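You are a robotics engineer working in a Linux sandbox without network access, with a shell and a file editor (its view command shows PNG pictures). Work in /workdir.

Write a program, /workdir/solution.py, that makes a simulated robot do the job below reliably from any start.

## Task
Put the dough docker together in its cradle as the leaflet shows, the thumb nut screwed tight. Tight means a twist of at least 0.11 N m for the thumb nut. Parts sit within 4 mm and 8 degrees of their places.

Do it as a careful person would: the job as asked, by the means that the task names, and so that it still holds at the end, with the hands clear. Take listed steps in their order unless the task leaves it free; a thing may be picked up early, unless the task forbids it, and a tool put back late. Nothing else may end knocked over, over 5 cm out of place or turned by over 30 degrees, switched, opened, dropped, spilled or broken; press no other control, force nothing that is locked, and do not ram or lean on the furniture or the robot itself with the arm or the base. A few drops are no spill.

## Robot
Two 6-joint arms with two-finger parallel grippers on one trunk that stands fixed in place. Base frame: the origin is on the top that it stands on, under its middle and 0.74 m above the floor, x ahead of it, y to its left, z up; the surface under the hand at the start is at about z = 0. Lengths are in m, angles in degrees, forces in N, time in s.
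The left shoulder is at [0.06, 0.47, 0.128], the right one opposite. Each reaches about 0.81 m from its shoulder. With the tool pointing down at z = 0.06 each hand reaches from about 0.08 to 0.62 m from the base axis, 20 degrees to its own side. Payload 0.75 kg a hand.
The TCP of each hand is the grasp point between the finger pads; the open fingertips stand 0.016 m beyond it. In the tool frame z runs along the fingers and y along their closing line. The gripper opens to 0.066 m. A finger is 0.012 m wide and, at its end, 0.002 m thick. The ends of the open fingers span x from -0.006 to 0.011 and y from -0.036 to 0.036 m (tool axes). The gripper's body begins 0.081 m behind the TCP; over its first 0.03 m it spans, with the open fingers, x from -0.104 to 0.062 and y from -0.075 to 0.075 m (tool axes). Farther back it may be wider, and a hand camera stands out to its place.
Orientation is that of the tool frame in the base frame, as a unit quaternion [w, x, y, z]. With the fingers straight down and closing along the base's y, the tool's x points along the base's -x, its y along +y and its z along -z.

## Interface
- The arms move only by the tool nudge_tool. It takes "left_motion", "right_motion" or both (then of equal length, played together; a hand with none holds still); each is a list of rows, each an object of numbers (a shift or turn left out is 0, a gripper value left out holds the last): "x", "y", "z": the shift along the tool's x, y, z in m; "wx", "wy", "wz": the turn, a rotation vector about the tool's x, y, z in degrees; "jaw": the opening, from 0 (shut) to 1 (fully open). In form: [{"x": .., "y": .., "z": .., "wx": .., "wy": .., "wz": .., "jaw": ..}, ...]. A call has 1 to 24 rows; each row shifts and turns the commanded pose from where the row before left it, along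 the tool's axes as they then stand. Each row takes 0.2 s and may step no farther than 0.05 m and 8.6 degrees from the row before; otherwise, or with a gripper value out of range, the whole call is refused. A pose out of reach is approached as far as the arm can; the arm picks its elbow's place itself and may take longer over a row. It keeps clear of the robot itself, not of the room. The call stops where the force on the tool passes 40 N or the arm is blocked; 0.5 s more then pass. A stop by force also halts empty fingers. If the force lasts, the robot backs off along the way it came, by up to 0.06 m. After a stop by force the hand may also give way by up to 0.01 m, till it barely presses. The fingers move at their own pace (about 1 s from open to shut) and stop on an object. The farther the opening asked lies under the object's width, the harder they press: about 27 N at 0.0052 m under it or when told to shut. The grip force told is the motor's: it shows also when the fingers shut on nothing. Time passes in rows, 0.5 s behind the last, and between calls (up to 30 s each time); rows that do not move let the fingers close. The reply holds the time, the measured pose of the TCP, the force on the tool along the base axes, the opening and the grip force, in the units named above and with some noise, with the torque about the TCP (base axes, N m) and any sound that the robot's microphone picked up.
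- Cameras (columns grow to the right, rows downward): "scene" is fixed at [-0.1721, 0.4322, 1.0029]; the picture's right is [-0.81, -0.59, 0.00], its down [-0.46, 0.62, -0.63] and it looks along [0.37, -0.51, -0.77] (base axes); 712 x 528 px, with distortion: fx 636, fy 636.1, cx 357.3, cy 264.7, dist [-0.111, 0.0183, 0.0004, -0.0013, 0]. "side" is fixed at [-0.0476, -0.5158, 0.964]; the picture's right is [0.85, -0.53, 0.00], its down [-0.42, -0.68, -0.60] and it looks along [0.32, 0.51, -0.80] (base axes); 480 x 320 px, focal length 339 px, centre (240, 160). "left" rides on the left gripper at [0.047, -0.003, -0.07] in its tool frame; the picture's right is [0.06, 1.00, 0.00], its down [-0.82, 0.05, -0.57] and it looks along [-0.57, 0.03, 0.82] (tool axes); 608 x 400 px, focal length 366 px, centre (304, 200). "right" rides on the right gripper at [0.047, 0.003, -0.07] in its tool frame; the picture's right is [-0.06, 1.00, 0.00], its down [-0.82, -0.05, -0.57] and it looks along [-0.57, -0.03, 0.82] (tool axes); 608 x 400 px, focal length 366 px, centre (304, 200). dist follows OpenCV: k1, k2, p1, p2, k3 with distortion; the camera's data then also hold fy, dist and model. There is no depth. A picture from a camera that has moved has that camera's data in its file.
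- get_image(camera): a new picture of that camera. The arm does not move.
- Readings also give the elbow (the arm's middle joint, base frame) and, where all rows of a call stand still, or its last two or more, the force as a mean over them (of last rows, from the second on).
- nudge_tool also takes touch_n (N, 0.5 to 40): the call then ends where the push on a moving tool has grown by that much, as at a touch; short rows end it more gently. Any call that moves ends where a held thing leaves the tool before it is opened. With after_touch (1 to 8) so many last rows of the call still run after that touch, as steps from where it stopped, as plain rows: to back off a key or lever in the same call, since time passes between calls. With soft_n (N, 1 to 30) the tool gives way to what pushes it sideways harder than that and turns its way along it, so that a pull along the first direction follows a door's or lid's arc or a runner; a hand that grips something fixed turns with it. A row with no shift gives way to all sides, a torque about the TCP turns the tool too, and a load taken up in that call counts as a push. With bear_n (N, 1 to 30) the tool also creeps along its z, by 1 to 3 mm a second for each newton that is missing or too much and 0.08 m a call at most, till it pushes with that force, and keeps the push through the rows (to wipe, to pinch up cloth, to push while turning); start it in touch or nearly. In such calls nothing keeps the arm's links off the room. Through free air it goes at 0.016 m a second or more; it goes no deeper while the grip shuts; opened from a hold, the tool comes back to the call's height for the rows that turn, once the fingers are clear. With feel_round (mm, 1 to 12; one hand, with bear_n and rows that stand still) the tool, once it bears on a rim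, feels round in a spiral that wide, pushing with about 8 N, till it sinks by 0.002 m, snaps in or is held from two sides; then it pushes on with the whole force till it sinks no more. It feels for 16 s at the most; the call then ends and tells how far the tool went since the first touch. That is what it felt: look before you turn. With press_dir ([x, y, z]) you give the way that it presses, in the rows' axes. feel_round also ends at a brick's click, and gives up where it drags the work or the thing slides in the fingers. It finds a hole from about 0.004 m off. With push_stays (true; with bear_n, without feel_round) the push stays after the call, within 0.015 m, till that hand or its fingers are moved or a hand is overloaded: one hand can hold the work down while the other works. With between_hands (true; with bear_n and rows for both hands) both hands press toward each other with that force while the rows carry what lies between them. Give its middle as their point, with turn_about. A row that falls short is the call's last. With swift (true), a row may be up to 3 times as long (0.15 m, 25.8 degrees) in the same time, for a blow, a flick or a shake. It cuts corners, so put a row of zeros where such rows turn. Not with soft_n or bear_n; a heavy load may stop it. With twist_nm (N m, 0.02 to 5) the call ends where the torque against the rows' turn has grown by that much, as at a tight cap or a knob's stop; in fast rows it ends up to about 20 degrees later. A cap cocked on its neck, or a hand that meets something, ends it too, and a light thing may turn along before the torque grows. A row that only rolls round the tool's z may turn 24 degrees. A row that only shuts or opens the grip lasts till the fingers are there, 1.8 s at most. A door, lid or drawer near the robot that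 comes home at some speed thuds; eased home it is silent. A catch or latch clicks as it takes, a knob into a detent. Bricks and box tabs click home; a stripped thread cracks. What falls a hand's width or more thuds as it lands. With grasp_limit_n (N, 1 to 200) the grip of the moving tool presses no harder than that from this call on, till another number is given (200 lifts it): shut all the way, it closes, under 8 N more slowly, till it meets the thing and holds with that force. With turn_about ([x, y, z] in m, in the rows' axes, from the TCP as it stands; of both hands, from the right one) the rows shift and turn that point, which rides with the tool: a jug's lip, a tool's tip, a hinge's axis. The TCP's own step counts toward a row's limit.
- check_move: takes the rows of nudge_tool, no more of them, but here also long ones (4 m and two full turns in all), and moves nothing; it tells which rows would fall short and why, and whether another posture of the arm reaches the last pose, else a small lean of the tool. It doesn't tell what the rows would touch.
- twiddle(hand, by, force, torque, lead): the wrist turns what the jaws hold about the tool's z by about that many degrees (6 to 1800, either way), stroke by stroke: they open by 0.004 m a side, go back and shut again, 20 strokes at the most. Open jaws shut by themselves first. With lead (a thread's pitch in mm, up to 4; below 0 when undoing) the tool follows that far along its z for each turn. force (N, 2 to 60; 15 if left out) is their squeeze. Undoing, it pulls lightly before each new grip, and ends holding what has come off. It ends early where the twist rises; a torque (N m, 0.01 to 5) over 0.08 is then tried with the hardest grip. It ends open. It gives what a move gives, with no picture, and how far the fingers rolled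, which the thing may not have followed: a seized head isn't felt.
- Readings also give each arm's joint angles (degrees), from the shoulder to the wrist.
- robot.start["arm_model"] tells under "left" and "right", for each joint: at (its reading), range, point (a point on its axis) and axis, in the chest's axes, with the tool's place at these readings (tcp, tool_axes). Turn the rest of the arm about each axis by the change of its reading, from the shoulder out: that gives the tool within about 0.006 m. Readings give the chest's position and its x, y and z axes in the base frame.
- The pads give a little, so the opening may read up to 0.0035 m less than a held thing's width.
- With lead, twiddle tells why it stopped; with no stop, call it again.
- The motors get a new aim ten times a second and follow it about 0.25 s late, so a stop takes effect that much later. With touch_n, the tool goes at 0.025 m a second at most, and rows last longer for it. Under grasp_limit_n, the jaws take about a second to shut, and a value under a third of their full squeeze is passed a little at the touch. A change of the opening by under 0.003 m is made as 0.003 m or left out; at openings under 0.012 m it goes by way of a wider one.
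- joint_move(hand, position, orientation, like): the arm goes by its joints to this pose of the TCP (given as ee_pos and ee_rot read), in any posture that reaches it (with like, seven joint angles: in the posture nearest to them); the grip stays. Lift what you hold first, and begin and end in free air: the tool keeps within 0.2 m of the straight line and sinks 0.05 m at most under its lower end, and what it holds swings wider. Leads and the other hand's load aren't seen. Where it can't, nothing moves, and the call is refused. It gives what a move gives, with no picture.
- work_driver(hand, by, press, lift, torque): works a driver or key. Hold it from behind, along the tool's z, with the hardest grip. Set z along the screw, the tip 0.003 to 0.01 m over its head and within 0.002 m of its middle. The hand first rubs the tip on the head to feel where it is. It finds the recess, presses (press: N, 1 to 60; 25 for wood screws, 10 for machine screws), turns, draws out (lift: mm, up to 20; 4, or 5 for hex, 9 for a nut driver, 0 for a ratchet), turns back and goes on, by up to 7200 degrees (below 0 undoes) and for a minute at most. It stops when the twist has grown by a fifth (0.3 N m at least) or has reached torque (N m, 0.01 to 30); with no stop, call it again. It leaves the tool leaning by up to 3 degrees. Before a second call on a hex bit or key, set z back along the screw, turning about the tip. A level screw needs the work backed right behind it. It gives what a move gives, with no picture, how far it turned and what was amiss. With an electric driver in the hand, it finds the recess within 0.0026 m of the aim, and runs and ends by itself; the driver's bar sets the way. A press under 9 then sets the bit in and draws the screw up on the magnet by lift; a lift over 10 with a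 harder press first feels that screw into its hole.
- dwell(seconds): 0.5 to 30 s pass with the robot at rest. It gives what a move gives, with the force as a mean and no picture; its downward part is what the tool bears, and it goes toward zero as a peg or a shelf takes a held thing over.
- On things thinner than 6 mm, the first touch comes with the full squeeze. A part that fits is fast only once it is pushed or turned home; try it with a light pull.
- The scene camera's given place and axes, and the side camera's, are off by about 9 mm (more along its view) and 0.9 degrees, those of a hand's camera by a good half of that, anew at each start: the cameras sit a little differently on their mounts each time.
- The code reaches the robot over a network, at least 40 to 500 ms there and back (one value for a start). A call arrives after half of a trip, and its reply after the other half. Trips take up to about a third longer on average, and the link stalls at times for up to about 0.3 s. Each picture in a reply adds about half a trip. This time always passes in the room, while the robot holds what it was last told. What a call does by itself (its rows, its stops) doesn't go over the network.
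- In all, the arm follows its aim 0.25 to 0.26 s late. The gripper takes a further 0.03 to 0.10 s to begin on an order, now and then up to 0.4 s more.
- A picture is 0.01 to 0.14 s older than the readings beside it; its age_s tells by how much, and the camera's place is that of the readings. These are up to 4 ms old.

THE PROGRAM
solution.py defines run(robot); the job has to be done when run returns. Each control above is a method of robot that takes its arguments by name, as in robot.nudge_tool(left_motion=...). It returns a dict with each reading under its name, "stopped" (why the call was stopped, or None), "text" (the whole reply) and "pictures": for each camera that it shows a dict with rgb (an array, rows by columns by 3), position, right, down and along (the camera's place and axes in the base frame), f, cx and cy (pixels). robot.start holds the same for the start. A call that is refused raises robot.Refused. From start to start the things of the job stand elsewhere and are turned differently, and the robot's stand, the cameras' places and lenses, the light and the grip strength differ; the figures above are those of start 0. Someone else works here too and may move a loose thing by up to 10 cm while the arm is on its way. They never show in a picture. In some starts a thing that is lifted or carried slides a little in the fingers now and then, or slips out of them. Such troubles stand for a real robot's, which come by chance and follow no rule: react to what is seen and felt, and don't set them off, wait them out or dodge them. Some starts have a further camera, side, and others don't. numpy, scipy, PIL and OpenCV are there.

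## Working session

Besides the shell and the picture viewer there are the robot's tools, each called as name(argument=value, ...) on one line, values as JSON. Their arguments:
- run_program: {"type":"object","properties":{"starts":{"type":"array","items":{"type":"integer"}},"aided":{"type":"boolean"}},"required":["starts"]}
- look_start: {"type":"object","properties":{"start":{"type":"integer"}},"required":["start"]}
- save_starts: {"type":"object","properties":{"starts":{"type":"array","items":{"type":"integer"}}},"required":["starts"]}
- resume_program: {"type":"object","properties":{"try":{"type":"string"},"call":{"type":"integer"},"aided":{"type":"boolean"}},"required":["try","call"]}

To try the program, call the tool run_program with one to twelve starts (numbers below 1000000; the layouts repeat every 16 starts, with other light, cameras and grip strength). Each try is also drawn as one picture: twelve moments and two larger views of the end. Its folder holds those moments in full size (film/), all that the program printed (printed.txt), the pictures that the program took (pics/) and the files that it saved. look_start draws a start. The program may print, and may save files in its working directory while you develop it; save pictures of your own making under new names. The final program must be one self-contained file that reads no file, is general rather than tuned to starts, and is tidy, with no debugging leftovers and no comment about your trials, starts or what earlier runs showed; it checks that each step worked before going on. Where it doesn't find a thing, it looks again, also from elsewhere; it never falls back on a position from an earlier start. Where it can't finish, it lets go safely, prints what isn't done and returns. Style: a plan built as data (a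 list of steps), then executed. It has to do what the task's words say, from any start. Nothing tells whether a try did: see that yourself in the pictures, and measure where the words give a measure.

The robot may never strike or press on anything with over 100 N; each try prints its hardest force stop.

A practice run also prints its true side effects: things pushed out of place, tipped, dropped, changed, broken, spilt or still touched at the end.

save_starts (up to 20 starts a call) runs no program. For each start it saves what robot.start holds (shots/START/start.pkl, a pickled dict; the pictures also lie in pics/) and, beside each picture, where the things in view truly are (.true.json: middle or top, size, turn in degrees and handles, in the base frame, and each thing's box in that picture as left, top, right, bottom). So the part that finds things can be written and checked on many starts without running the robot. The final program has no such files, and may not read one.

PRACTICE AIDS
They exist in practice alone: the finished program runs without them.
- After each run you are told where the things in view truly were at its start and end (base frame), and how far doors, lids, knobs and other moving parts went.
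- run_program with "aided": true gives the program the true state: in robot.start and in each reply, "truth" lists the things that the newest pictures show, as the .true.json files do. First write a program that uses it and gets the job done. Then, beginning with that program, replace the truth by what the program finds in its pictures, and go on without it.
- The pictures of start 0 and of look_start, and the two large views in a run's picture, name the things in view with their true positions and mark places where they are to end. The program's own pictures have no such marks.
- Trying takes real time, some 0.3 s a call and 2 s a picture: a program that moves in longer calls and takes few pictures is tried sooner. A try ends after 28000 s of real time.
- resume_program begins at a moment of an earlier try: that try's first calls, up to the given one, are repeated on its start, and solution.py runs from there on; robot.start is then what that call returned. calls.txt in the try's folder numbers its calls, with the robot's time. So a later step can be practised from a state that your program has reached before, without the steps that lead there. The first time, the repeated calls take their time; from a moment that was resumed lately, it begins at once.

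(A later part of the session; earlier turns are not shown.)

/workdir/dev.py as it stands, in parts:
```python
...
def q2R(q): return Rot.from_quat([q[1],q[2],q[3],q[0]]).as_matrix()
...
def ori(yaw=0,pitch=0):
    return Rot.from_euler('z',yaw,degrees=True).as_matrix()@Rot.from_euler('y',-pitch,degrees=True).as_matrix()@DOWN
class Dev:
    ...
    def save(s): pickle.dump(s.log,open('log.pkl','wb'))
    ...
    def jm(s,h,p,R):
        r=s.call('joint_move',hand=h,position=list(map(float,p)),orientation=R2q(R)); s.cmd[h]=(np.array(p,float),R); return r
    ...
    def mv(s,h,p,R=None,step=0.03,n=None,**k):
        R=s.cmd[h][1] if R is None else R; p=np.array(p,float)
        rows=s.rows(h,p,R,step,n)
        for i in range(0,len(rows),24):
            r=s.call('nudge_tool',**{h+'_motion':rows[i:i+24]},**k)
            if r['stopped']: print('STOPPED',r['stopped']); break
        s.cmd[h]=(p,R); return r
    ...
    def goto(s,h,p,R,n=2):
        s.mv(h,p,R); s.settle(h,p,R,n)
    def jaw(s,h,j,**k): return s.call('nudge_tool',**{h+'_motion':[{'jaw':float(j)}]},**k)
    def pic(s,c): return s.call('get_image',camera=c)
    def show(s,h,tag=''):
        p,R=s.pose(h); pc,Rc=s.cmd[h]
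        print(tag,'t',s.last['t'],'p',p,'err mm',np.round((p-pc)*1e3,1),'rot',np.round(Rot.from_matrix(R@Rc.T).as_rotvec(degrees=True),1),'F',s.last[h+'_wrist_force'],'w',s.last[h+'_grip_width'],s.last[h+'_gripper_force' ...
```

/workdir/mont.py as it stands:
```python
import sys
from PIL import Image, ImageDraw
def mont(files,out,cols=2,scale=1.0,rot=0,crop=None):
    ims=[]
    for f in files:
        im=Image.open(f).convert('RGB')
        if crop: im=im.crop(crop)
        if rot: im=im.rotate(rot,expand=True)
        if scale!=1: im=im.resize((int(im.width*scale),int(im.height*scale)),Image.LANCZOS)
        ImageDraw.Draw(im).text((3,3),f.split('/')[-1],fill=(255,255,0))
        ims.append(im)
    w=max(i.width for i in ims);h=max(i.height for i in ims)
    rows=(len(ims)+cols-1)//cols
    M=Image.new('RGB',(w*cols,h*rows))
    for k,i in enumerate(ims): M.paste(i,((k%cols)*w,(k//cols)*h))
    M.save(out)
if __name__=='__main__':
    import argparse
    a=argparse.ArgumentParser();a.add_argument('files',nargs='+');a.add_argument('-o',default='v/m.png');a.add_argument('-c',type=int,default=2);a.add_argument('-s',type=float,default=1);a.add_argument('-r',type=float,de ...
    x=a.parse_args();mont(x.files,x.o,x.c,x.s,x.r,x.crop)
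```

View /workdir/v/m.png

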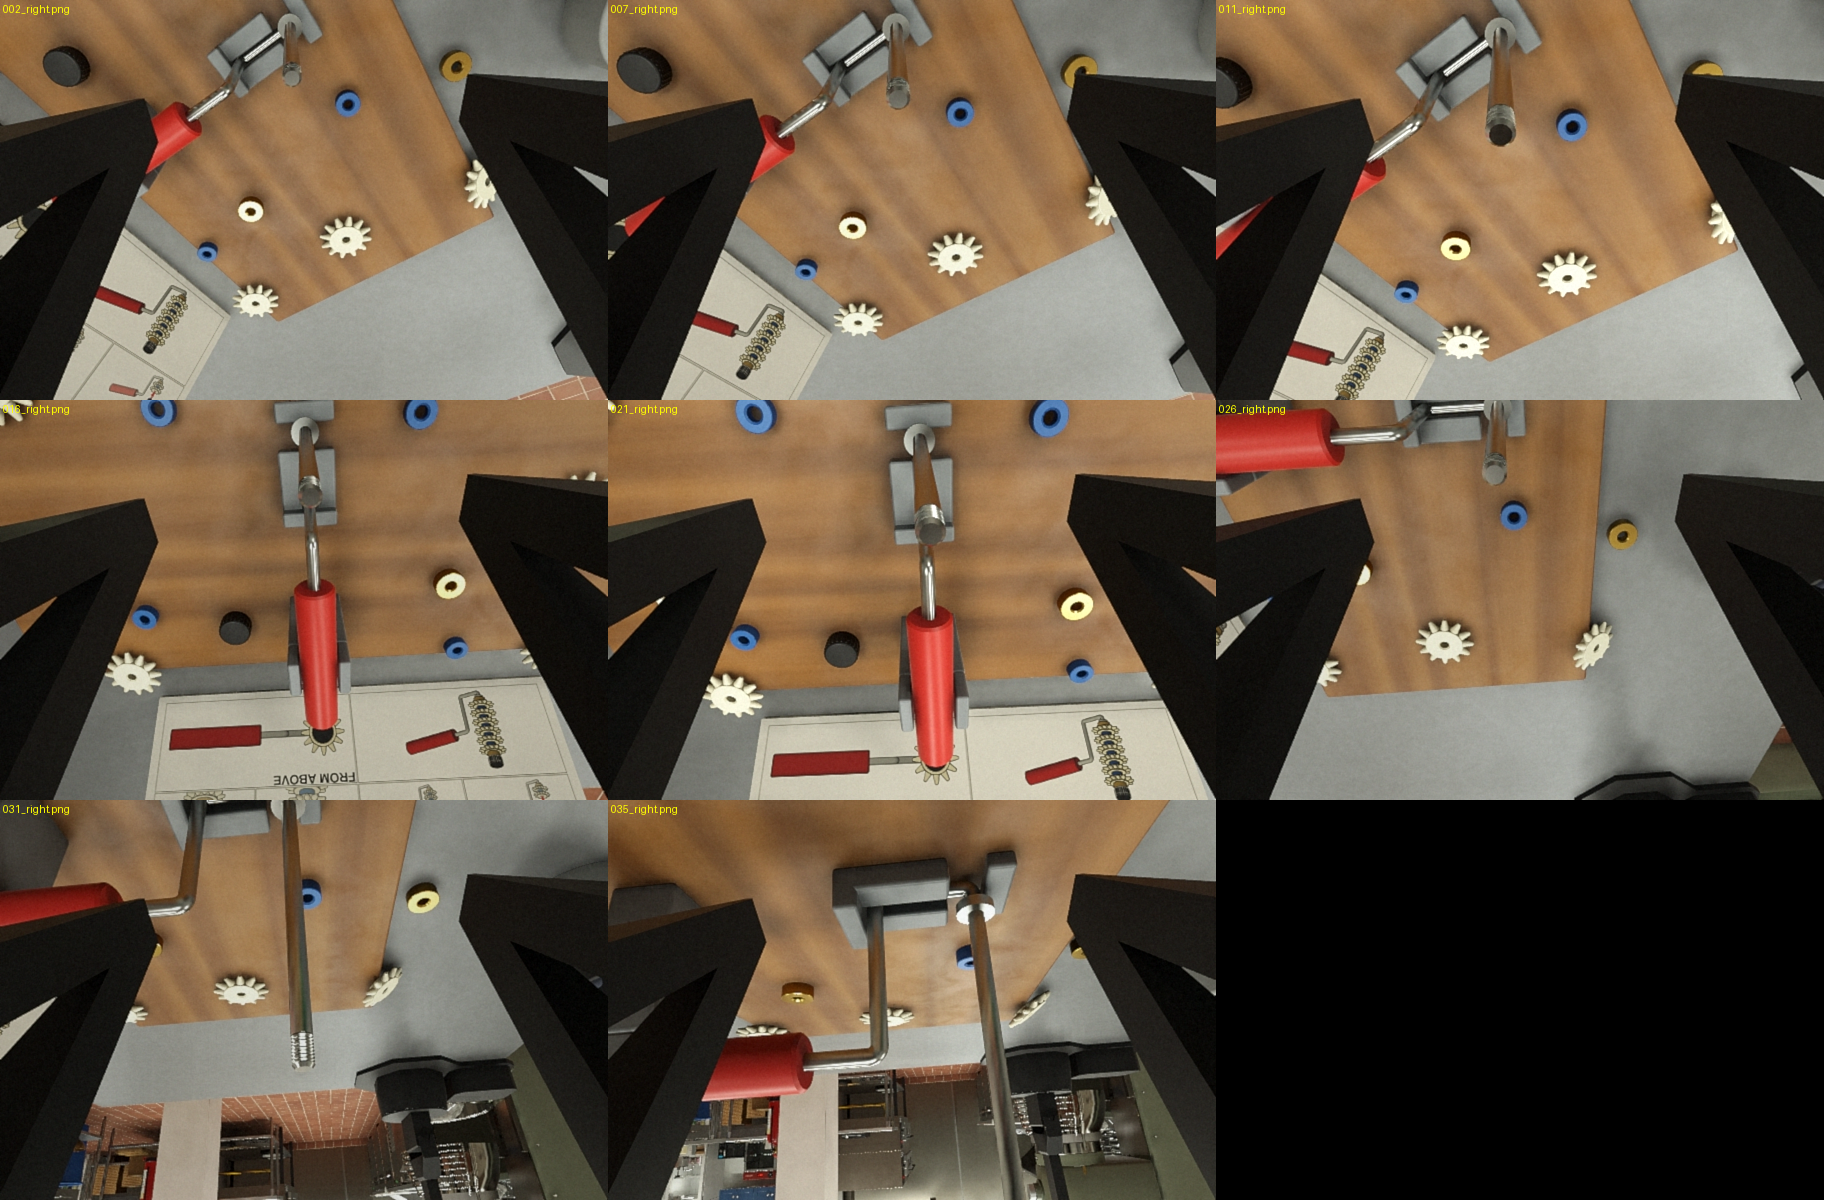

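View /workdir/v/m2.png

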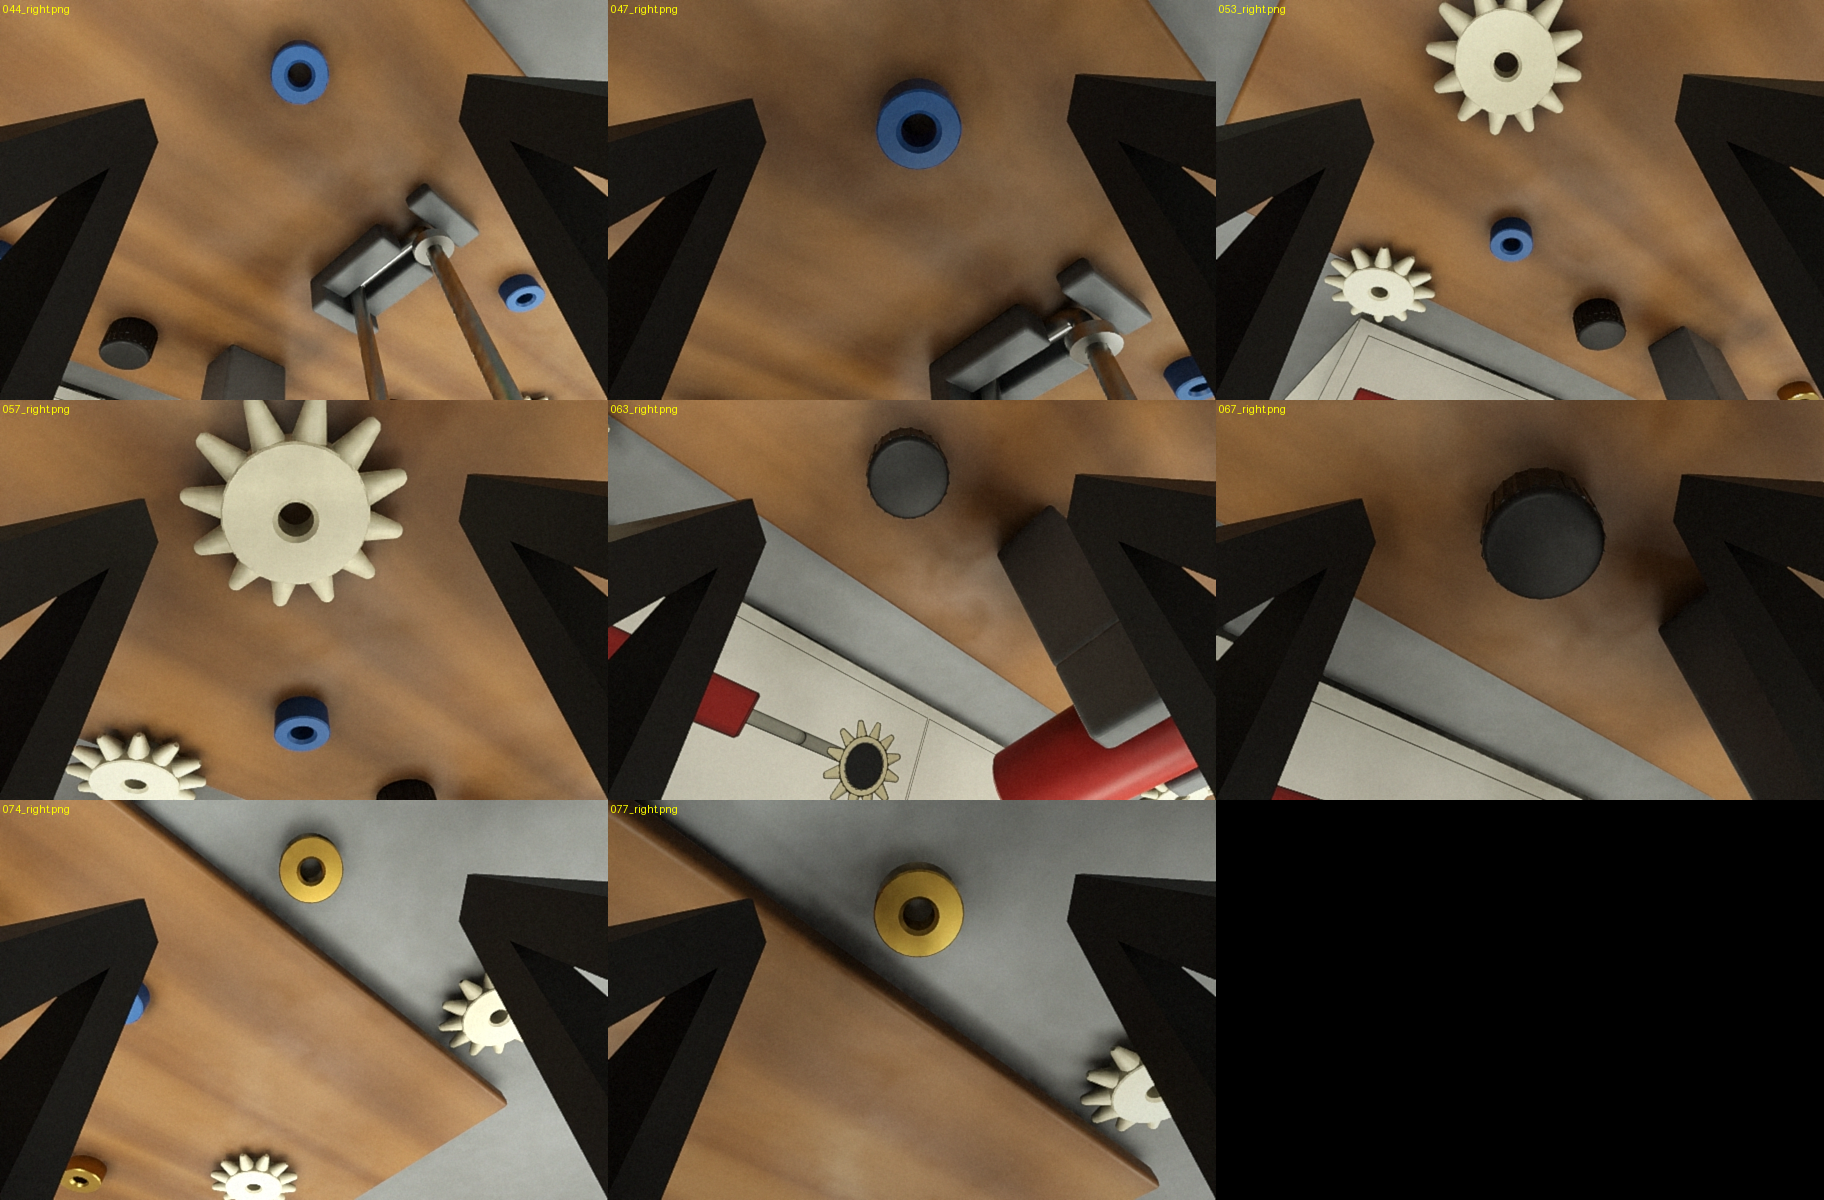

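View /workdir/runs/003_start0/film.png

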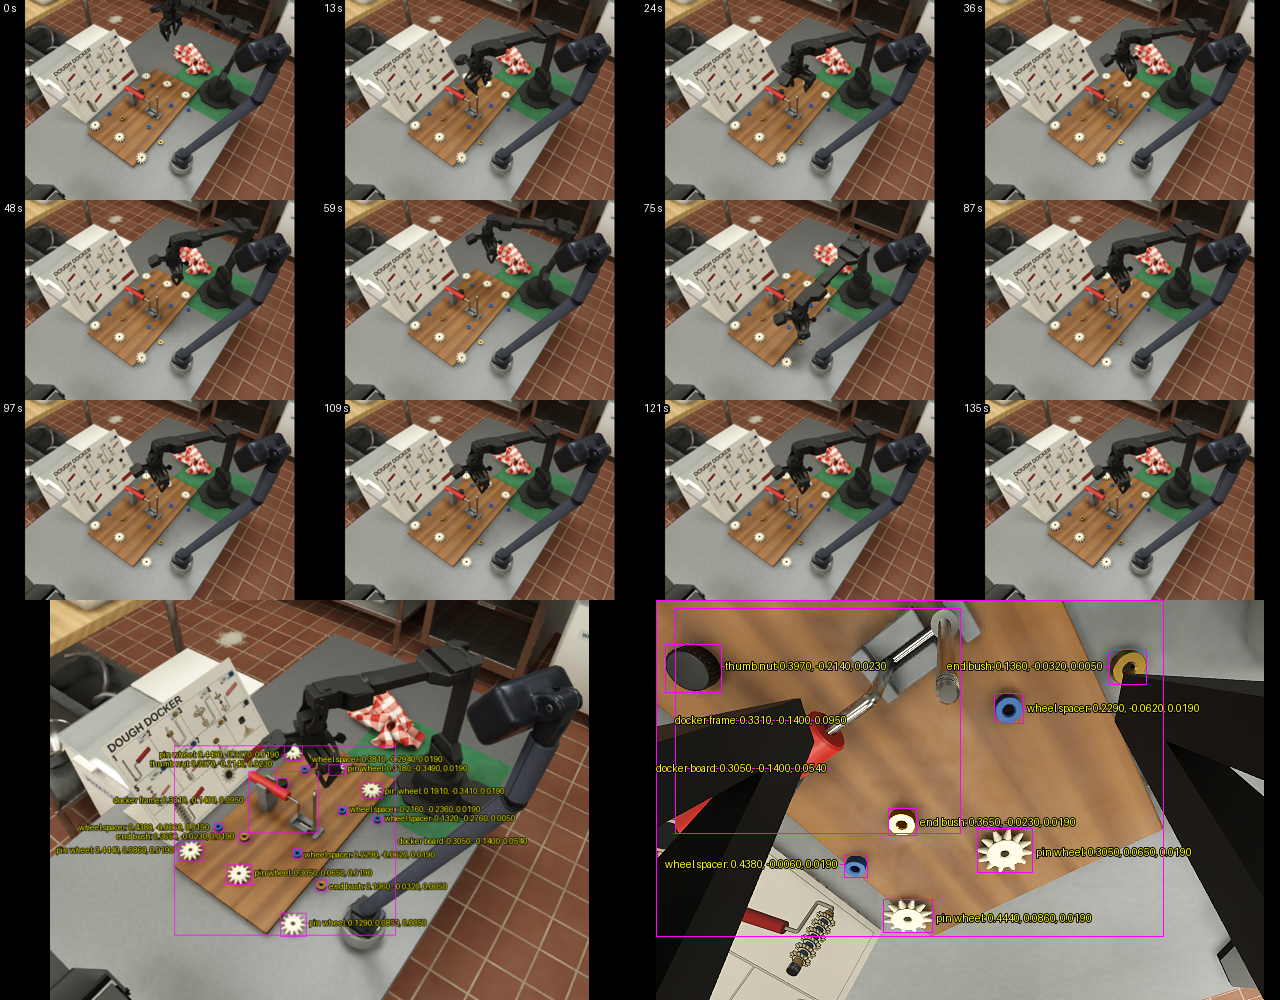

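```bash
cd /workdir; cat > t1.py <<'EOF'
from dev import *
L=pickle.load(open('runs/003_start0/log.pkl','rb'))
st=L[0][2]; m=st['arm_model']['right']
def fk(q):
    R=np.eye(3);t=np.zeros(3)
    for a,p,q0,qq in zip(m['axis'],m['point'],m['at'],q):
        a=np.array(a);p=np.array(p)
        if not a.any(): continue
        Ri=Rot.from_rotvec(a/np.linalg.norm(a)*np.radians(qq-q0)).as_matrix()
        t=t+R@(p-Ri@p);R=R@Ri
    return R@m['tcp']+t+[0,0,0.128],R@np.array(m['tool_axes']).T
for n,k,r in L[:80:3]:
    if 'right_ee_pos' not in r: continue
    p,R=fk(r['right_joint angles'])
    print(np.round((p-r['right_ee_pos'])*1e3,1),np.round(Rot.from_matrix(R@q2R(r['right_ee_rot']).T).as_rotvec(degrees=True),2))
for i,(n,k,r) in enumerate(L):
    if n=='get_image':
        pr=L[i-1][2]; P=r['pictures']['right']; R=q2R(pr['right_ee_rot'])
        print(R.T@(P['position']-pr['right_ee_pos']),R.T@P['right'],R.T@P['along'], r['taken'])
print(r['text'])
print([x for x in L if x[0]=='get_image'][0][2]['text'])
print([x for x in L if x[0]=='get_image'][0][2]['truth'])
for s in range(16):
    st=pickle.load(open(f'shots/{s}/start.pkl','rb'))
    o=[]
    for h in ('left','right'):
        P=st['pictures'][h];R=q2R(st[h+'_ee_rot'])
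        o+=[R.T@(P['position']-st[h+'_ee_pos']),R.T@P['along'],P['f'],P['rgb'].shape, P.get('dist')]
    print(s,*o)
EOF
python3 t1.py
```

```text
[-0.2 -0.2 -0.1] [ 0.03 -0.02  0.03]
[-0.1  0.1  0. ] [ 0.02 -0.03 -0.03]
[0.1 0.3 0. ] [ 0.04 -0.04 -0.05]
[ 0.3 -0.2 -0.1] [-0.05  0.04 -0.01]
[ 0.  -0.1 -0.2] [-0.14  0.09 -0.02]
[ 0.5 -0.4  0.4] [ 0.   -0.06  0.05]
[-0.1  0.4  0.2] [-0.02 -0.07 -0.06]
[-0.   0.   0.1] [ 0.03  0.04 -0.05]
[0.1 0.3 0.3] [ 0.09  0.02 -0.05]
[-0.1  0.2  0.5] [ 0.11 -0.02 -0.01]
[-0.3 -0.4 -0.1] [-0.1   0.02  0.03]
[-0.  0. -0.] [ 0.02 -0.1   0.04]
[-0.1  0.4 -0.3] [-0.1   0.03  0.06]
[ 0.2 -0.4 -0.2] [-0.08 -0.01 -0.03]
[-0.   0.1 -0.3] [0.05 0.01 0.08]
[ 0.2 -0.1  0.2] [-0.01 -0.01 -0.04]
[ 0.3 -0.1 -0.1] [ 0.02 -0.02 -0.06]
[ 0.2 -0.  -0.2] [-0.07 -0.03  0.01]
[-0.   0.2 -0.1] [0.04 0.06 0.1 ]
[-0.1  0.4  0.2] [ 0.08 -0.04  0.06]
[-0.  -0.2 -0.1] [-0.01  0.1  -0.04]
[-0.2 -0.3  0.2] [ 0.06 -0.05  0.06]
[ 0.0475  0.0025 -0.0709] [-0.0606  0.9981 -0.0012] [-0.5729 -0.0339  0.8189] 
[ 0.0481  0.0027 -0.0709] [-0.0586  0.9983 -0.0022] [-0.5728 -0.0317  0.8191] 
[ 0.0473  0.0031 -0.0706] [-0.0607  0.9982 -0.0048] [-0.5763 -0.0312  0.8167] 
[ 0.0472  0.002  -0.0711] [-0.0597  0.9981 -0.0014] [-0.5732 -0.0331  0.8188] 
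[ 0.0471  0.003  -0.0706] [-0.0608  0.9981 -0.0061] [-0.5744 -0.0299  0.8179] 
[ 0.048   0.0026 -0.0712] [-0.059   0.9982  0.0001] [-0.5755 -0.034   0.8171] 
[ 0.0471  0.0028 -0.071 ] [-0.0613  0.9981 -0.0017] [-0.5737 -0.0339  0.8183] 
[ 0.0473  0.0026 -0.071 ] [-0.0606  0.9981 -0.0024] [-0.5753 -0.033   0.8172] 
[ 0.0478  0.0026 -0.071 ] [-0.0609  0.9981 -0.0027] [-0.5736 -0.0328  0.8186] 
[ 0.0473  0.0024 -0.0709] [-0.0597  0.9982 -0.001 ] [-0.5743 -0.0337  0.818 ] 
[ 0.0475  0.0022 -0.0709] [-0.0585  0.9983 -0.003 ] [-0.5731 -0.0311  0.8189] 
[ 0.048   0.0023 -0.0712] [-0.0581  0.9983 -0.003 ] [-0.5732 -0.0309  0.8188] 
[ 0.0476  0.0025 -0.0707] [-0.0602  0.9982 -0.0018] [-0.5748 -0.0332  0.8176] 
[ 0.0478  0.0023 -0.0708] [-0.059   0.9982 -0.0015] [-0.5729 -0.0327  0.8189] 
[ 0.0477  0.0024 -0.0709] [-0.06    0.9982 -0.0019] [-0.573  -0.0329  0.8188] 
[ 0.0479  0.0027 -0.0708] [-0.0578  0.9983 -0.004 ] [-0.5735 -0.0299  0.8186] 
t: 134.8
left_ee_pos: [0.3967, 0.4683, 0.289]
left_ee_rot: [-0.009, 0.0, 1.0, 0.003]
left_wrist_force: [-0.6, -0.1, 0.3]
left_wrist_torque: [-0.04, 0.0, 0.01]
left_grip_width: 0.066
left_gripper_force: 0.1
left_joint angles: [0.4, -2.6, 0.0, 81.3, -0.2, 102.3, 0.3]
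left_elbow: [0.1058, 0.4699, 0.4302]
right_ee_pos: [0.2319, -0.1412, 0.235]
right_ee_rot: [-0.002, -0.498, 0.867, -0.001]
right_wrist_force: [0.1, -0.7, -0.9]
right_wrist_torque: [0.03, 0.01, -0.01]
right_grip_width: 0.066
right_gripper_force: 0.0
right_joint angles: [62.4, 2.4, 0.0, 85.8, 0.1, 92.1, 2.5]
right_elbow: [0.0929, -0.406, 0.425]
right joints allow a turn about the tool's z of: [170.0, -170.0]
chest position: [0.0001, 0.0001, 0.1282]
chest axes: [[1.0, 0.0, 0.0], [0.0, 1.0, 0.0], [0.0, 0.0, 1.0]]
taken
[{'name': 'end bush', 'centre': [0.136, -0.032, 0.005], 'size': [0.025, 0.024, 0.01], 'yaw': 54.0, 'tilt': 180, 'foot_top_z': [0.0, 0.01]}, {'name': 'pin wheel', 'centre': [0.156, 0.085, 0.017], 'size': [0.056, 0.056, 0.01], 'yaw': 90.0, 'tilt': 35, 'foot_top_z': [-0.003, 0.037]}, {'name': 'wheel spacer', 'centre': [0.132, -0.276, 0.005], 'size': [0.021, 0.02, 0.01], 'yaw': -88.0, 'tilt': 0, 'foot_top_z': [0.0, 0.01]}, {'name': 'pin wheel', 'centre': [0.305, 0.065, 0.019], 'size': [0.056, 0.056, 0.01], 'yaw': -69.0, 'tilt': 0, 'foot_top_z': [0.014, 0.024]}, {'name': 'wheel spacer', 'centre': [0.229, -0.062, 0.019], 'size': [0.021, 0.02, 0.01], 'yaw': -172.0, 'tilt': 0, 'foot_top_z': [0.014, 0.024]}, {'name': 'pin wheel', 'centre': [0.444, 0.086, 0.019], 'size': [0.056, 0.056, 0.01], 'yaw': -80.0, 'tilt': 0, 'foot_top_z': [0.014, 0.024]}, {'name': 'wheel spacer', 'centre': [0.216, -0.236, 0.019], 'size': [0.021, 0.02, 0.01], 'yaw': -42.0, 'tilt': 0, 'foot_top_z': [0.014, 0.024]}, {'name': 'pin wheel', 'centre': [0.191, -0.341, 0.019], 'size': [0.056, 0.056, 0.01], 'yaw': -128.0, 'tilt': 0, 'foot_top_z': [0.014, 0.024]}, {'name': 'wheel spacer', 'centre': [0.381, -0.294, 0.019], 'size': [0.021, 0.02, 0.01], 'yaw': -92.0, 'tilt': 0, 'foot_top_z': [0.014, 0.024]},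 {'name': 'pin wheel', 'centre': [0.318, -0.349, 0.019], 'size': [0.056, 0.056, 0.01], 'yaw': -60.0, 'tilt': 0, 'foot_top_z': [0.014, 0.024]}, {'name': 'wheel spacer', 'centre': [0.438, -0.006, 0.019], 'size': [0.021, 0.02, 0.01], 'yaw': -124.0, 'tilt': 0, 'foot_top_z': [0.014, 0.024]}, {'name': 'pin wheel', 'centre': [0.449, -0.327, 0.019], 'size': [0.056, 0.056, 0.01], 'yaw': 86.0, 'tilt': 0, 'foot_top_z': [0.014, 0.024]}, {'name': 'end bush', 'centre': [0.365, -0.023, 0.019], 'size': [0.025, 0.024, 0.01], 'yaw': 29.0, 'tilt': 0, 'foot_top_z': [0.014, 0.024]}, {'name': 'thumb nut', 'centre': [0.397, -0.214, 0.023], 'size': [0.028, 0.028, 0.017], 'yaw': -86.0, 'tilt': 0, 'foot_top_z': [0.014, 0.031]}, {'name': 'docker frame', 'centre': [0.331, -0.14, 0.095], 'size': [0.026, 0.209, 0.162], 'yaw': -90.0, 'tilt': 0, 'foot_top_z': [0.014, 0.176]}, {'name': 'docker board', 'centre': [0.305, -0.14, 0.054], 'size': [0.56, 0.29, 0.107], 'yaw': -90.0, 'tilt': 0, 'foot_top_z': [0.0, 0.107]}]
0 [ 0.0482 -0.0023 -0.0712] [-0.5724  0.0343  0.8193] 366.1 (400, 608, 3) None [ 0.0471  0.0019 -0.0708] [-0.5724 -0.0335  0.8193] 366.1 (400, 608, 3) None
1 [ 0.0472 -0.0022 -0.0708] [-0.5731  0.0344  0.8187] 366.1 (400, 608, 3) None [ 0.048   0.0032 -0.0706] [-0.5725 -0.0342  0.8192] 366.1 (400, 608, 3) None
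2 [ 0.0479 -0.0028 -0.0711] [-0.5736  0.0365  0.8183] 366.1 (400, 608, 3) None [ 0.0475  0.0024 -0.0708] [-0.5738 -0.0337  0.8183] 366.1 (400, 608, 3) None
3 [ 0.0464 -0.0033 -0.0715] [-0.5739  0.0349  0.8181] 366.1 (400, 608, 3) None [ 0.0471  0.0036 -0.0711] [-0.5736 -0.0342  0.8184] 366.1 (400, 608, 3) None
4 [ 0.0481 -0.003  -0.071 ] [-0.5748  0.0347  0.8175] 366.1 (400, 608, 3) None [ 0.0471  0.0024 -0.071 ] [-0.5751 -0.0344  0.8174] 366.1 (400, 608, 3) None
5 [ 0.0478 -0.0037 -0.0714] [-0.5732  0.0321  0.8188] 366.1 (400, 608, 3) None [ 0.0466  0.0029 -0.0711] [-0.5723 -0.036   0.8194] 366.1 (400, 608, 3) None
6 [ 0.0461 -0.003  -0.0712] [-0.5748  0.0334  0.8177] 366.1 (400, 608, 3) None [ 0.0473  0.0034 -0.0712] [-0.5741 -0.0348  0.8181] 366.1 (400, 608, 3) None
7 [ 0.0467 -0.0038 -0.071 ] [-0.5736  0.033   0.8185] 366.1 (400, 608, 3) None [ 0.0468  0.0029 -0.0709] [-0.5742 -0.0339  0.818 ] 366.1 (400, 608, 3) None
8 [ 0.0466 -0.0026 -0.071 ] [-0.5741  0.0377  0.8179] 366.1 (400, 608, 3) None [ 0.0476  0.0033 -0.071 ] [-0.5738 -0.0326  0.8184] 366.1 (400, 608, 3) None
9 [ 0.0465 -0.003  -0.071 ] [-0.5755  0.0356  0.8171] 366.1 (400, 608, 3) None [ 0.0473  0.0033 -0.0708] [-0.5757 -0.0345  0.817 ] 366.1 (400, 608, 3) None
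10 [ 0.0479 -0.0027 -0.0707] [-0.5734  0.034   0.8186] 366.1 (400, 608, 3) None [ 0.047   0.0021 -0.0709] [-0.5735 -0.0347  0.8184] 366.1 (400, 608, 3) None
11 [ 0.0479 -0.0027 -0.0711] [-0.5745  0.0343  0.8178] 366.1 (400, 608, 3) None [ 0.0471  0.0022 -0.0707] [-0.5751 -0.0341  0.8174] 366.1 (400, 608, 3) None
12 [ 0.0494 -0.0037 -0.0692] [-0.5731  0.0353  0.8188] 366.1 (400, 608, 3) None [ 0.0469  0.0031 -0.0709] [-0.5725 -0.0337  0.8191] 366.1 (400, 608, 3) None
13 [ 0.0471 -0.0034 -0.0709] [-0.5751  0.034   0.8172] 366.1 (400, 608, 3) None [ 0.0468  0.003  -0.0707] [-0.5746 -0.0338  0.8178] 366.1 (400, 608, 3) None
14 [ 0.0479 -0.0039 -0.0712] [-0.5748  0.0346  0.8176] 366.1 (400, 608, 3) None [ 0.0463  0.0028 -0.0712] [-0.5728 -0.0348  0.819 ] 366.1 (400, 608, 3) None
15 [ 0.0469 -0.0019 -0.0708] [-0.5738  0.0334  0.8184] 366.1 (400, 608, 3) None [ 0.048   0.0029 -0.0712] [-0.573  -0.0338  0.8189] 366.1 (400, 608, 3) None
```

```bash
cd /workdir; python3 mont.py $(for s in 0 1 2 3 4 5 6 7 8 9 10 11 12 13 14 15; do echo shots/$s/pics/000_right.png; done) -c 4 -s 0.75
```

```text
(no output)
```

View /workdir/v/m.png

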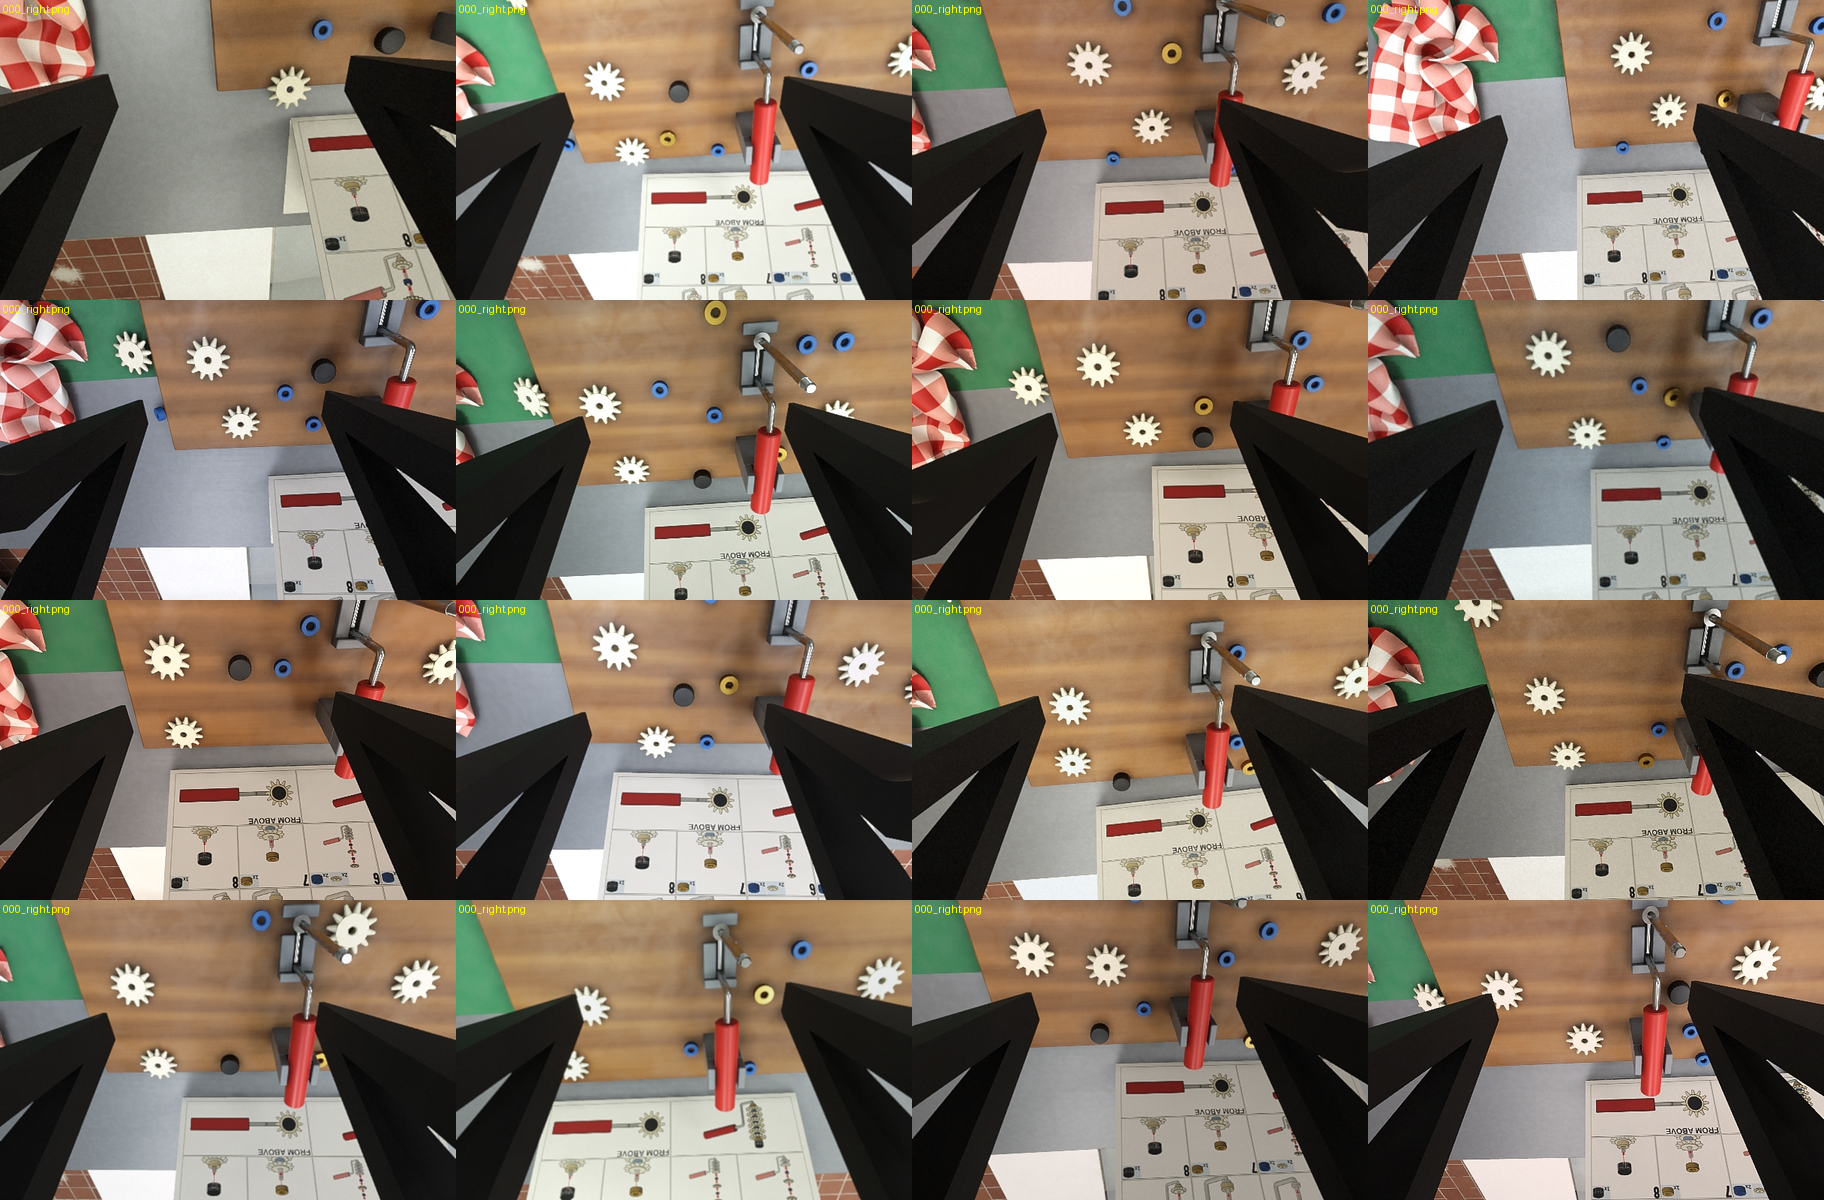

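```bash
cd /workdir; cat > solution.py <<'EOF'
import sys; sys.path.insert(0,'/workdir')
from dev import *
SH={'left':np.array([0.06,0.47,0.128]),'right':np.array([0.06,-0.47,0.128])}
def reach(h,p,R): return np.linalg.norm(np.array(p)-0.2*R[:,2]-SH[h])
def run(robot):
    d=Dev(robot)
    T=robot.start['truth']; fr=[t for t in T if t['name']=='docker frame'][0]['centre']
    parts=[t for t in T if t['name'] in('pin wheel','wheel spacer','end bush','thumb nut')]
    ax=np.array([fr[0]-0.1,fr[1],0.176])
    rng=np.random.default_rng(int(sum(sum(t['centre']) for t in parts)*1e4)%9999)
    try:
        park={'left':(0.25,0.47,0.28),'right':(0.25,-0.5,0.28)}
        for h in park: d.jm(h,park[h],ori(0))
        d.pic('scene')
        if 'side' in robot.start['pictures']: d.pic('side')
        for h,sg in (('right',1),('left',-1)):
            az=lambda p: np.degrees(np.arctan2(p[1]-SH[h][1],p[0]-SH[h][0]))
            for p,dy,pitch in [((0.2,-0.3*sg,0.25),0,-10),((0.15,-0.12*sg,0.25),-50*sg,-10),((0.3,-0.25*sg,0.25),30*sg,-10),((0.3,-0.15*sg,0.24),-80*sg,0),((0.4,-0.25*sg,0.24),80*sg,0),((0.22,-0.05*sg,0.24),-130*sg,0),((0.3,-0.08*sg,0.24),0,15)]:
                R=ori(az(p)+dy,pitch)
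                if reach(h,p,R)>0.595: continue
                d.mv(h,p,R,0.045); d.show(h); d.pic(h)
            for dy,dz in ((0,0.04),(-60*sg,0.04),(50*sg,0.04)):
                p=ax+[0,0,dz]; R=ori(az(p)+dy)
                if reach(h,p,R)>0.598: continue
                d.goto(h,p,R,1); d.show(h); d.pic(h)
            for t in parts:
                c=np.array(t['centre'])
                if (c[1]-fr[1])*sg>-0.11 and c[0]>ax[0]-0.11: continue
                R=ori(az(c)+rng.uniform(-50,50)); 
                if reach(h,c+[0,0,0.05],R)>0.58: R=ori(az(c),25)
                if reach(h,c+[0,0,0.05],R)>0.58 or (c[1]-fr[1])*sg>0.02: continue
                up=np.array([c[0],c[1],0.22]); 
                while reach(h,up,R)>0.59: up[:2]+=(SH[h]-up)[:2]*0.03
                d.mv(h,up,R,0.045)
                d.mv(h,c+[0,0,0.09],R,0.04); d.show(h); d.pic(h)
                d.mv(h,c+[0,0,0.045],R,0.04); d.pic(h)
                d.mv(h,up,R,0.045)
            d.mv(h,(0.3,-0.25*sg,0.22),ori(0),0.045)
            for j in (0.6,0.3,0,1):
                d.jaw(h,j); d.show(h); d.pic(h)
            d.mv(h,park[h],ori(0),0.045)
    finally: d.save()
EOF
```

```text
(no output)
```

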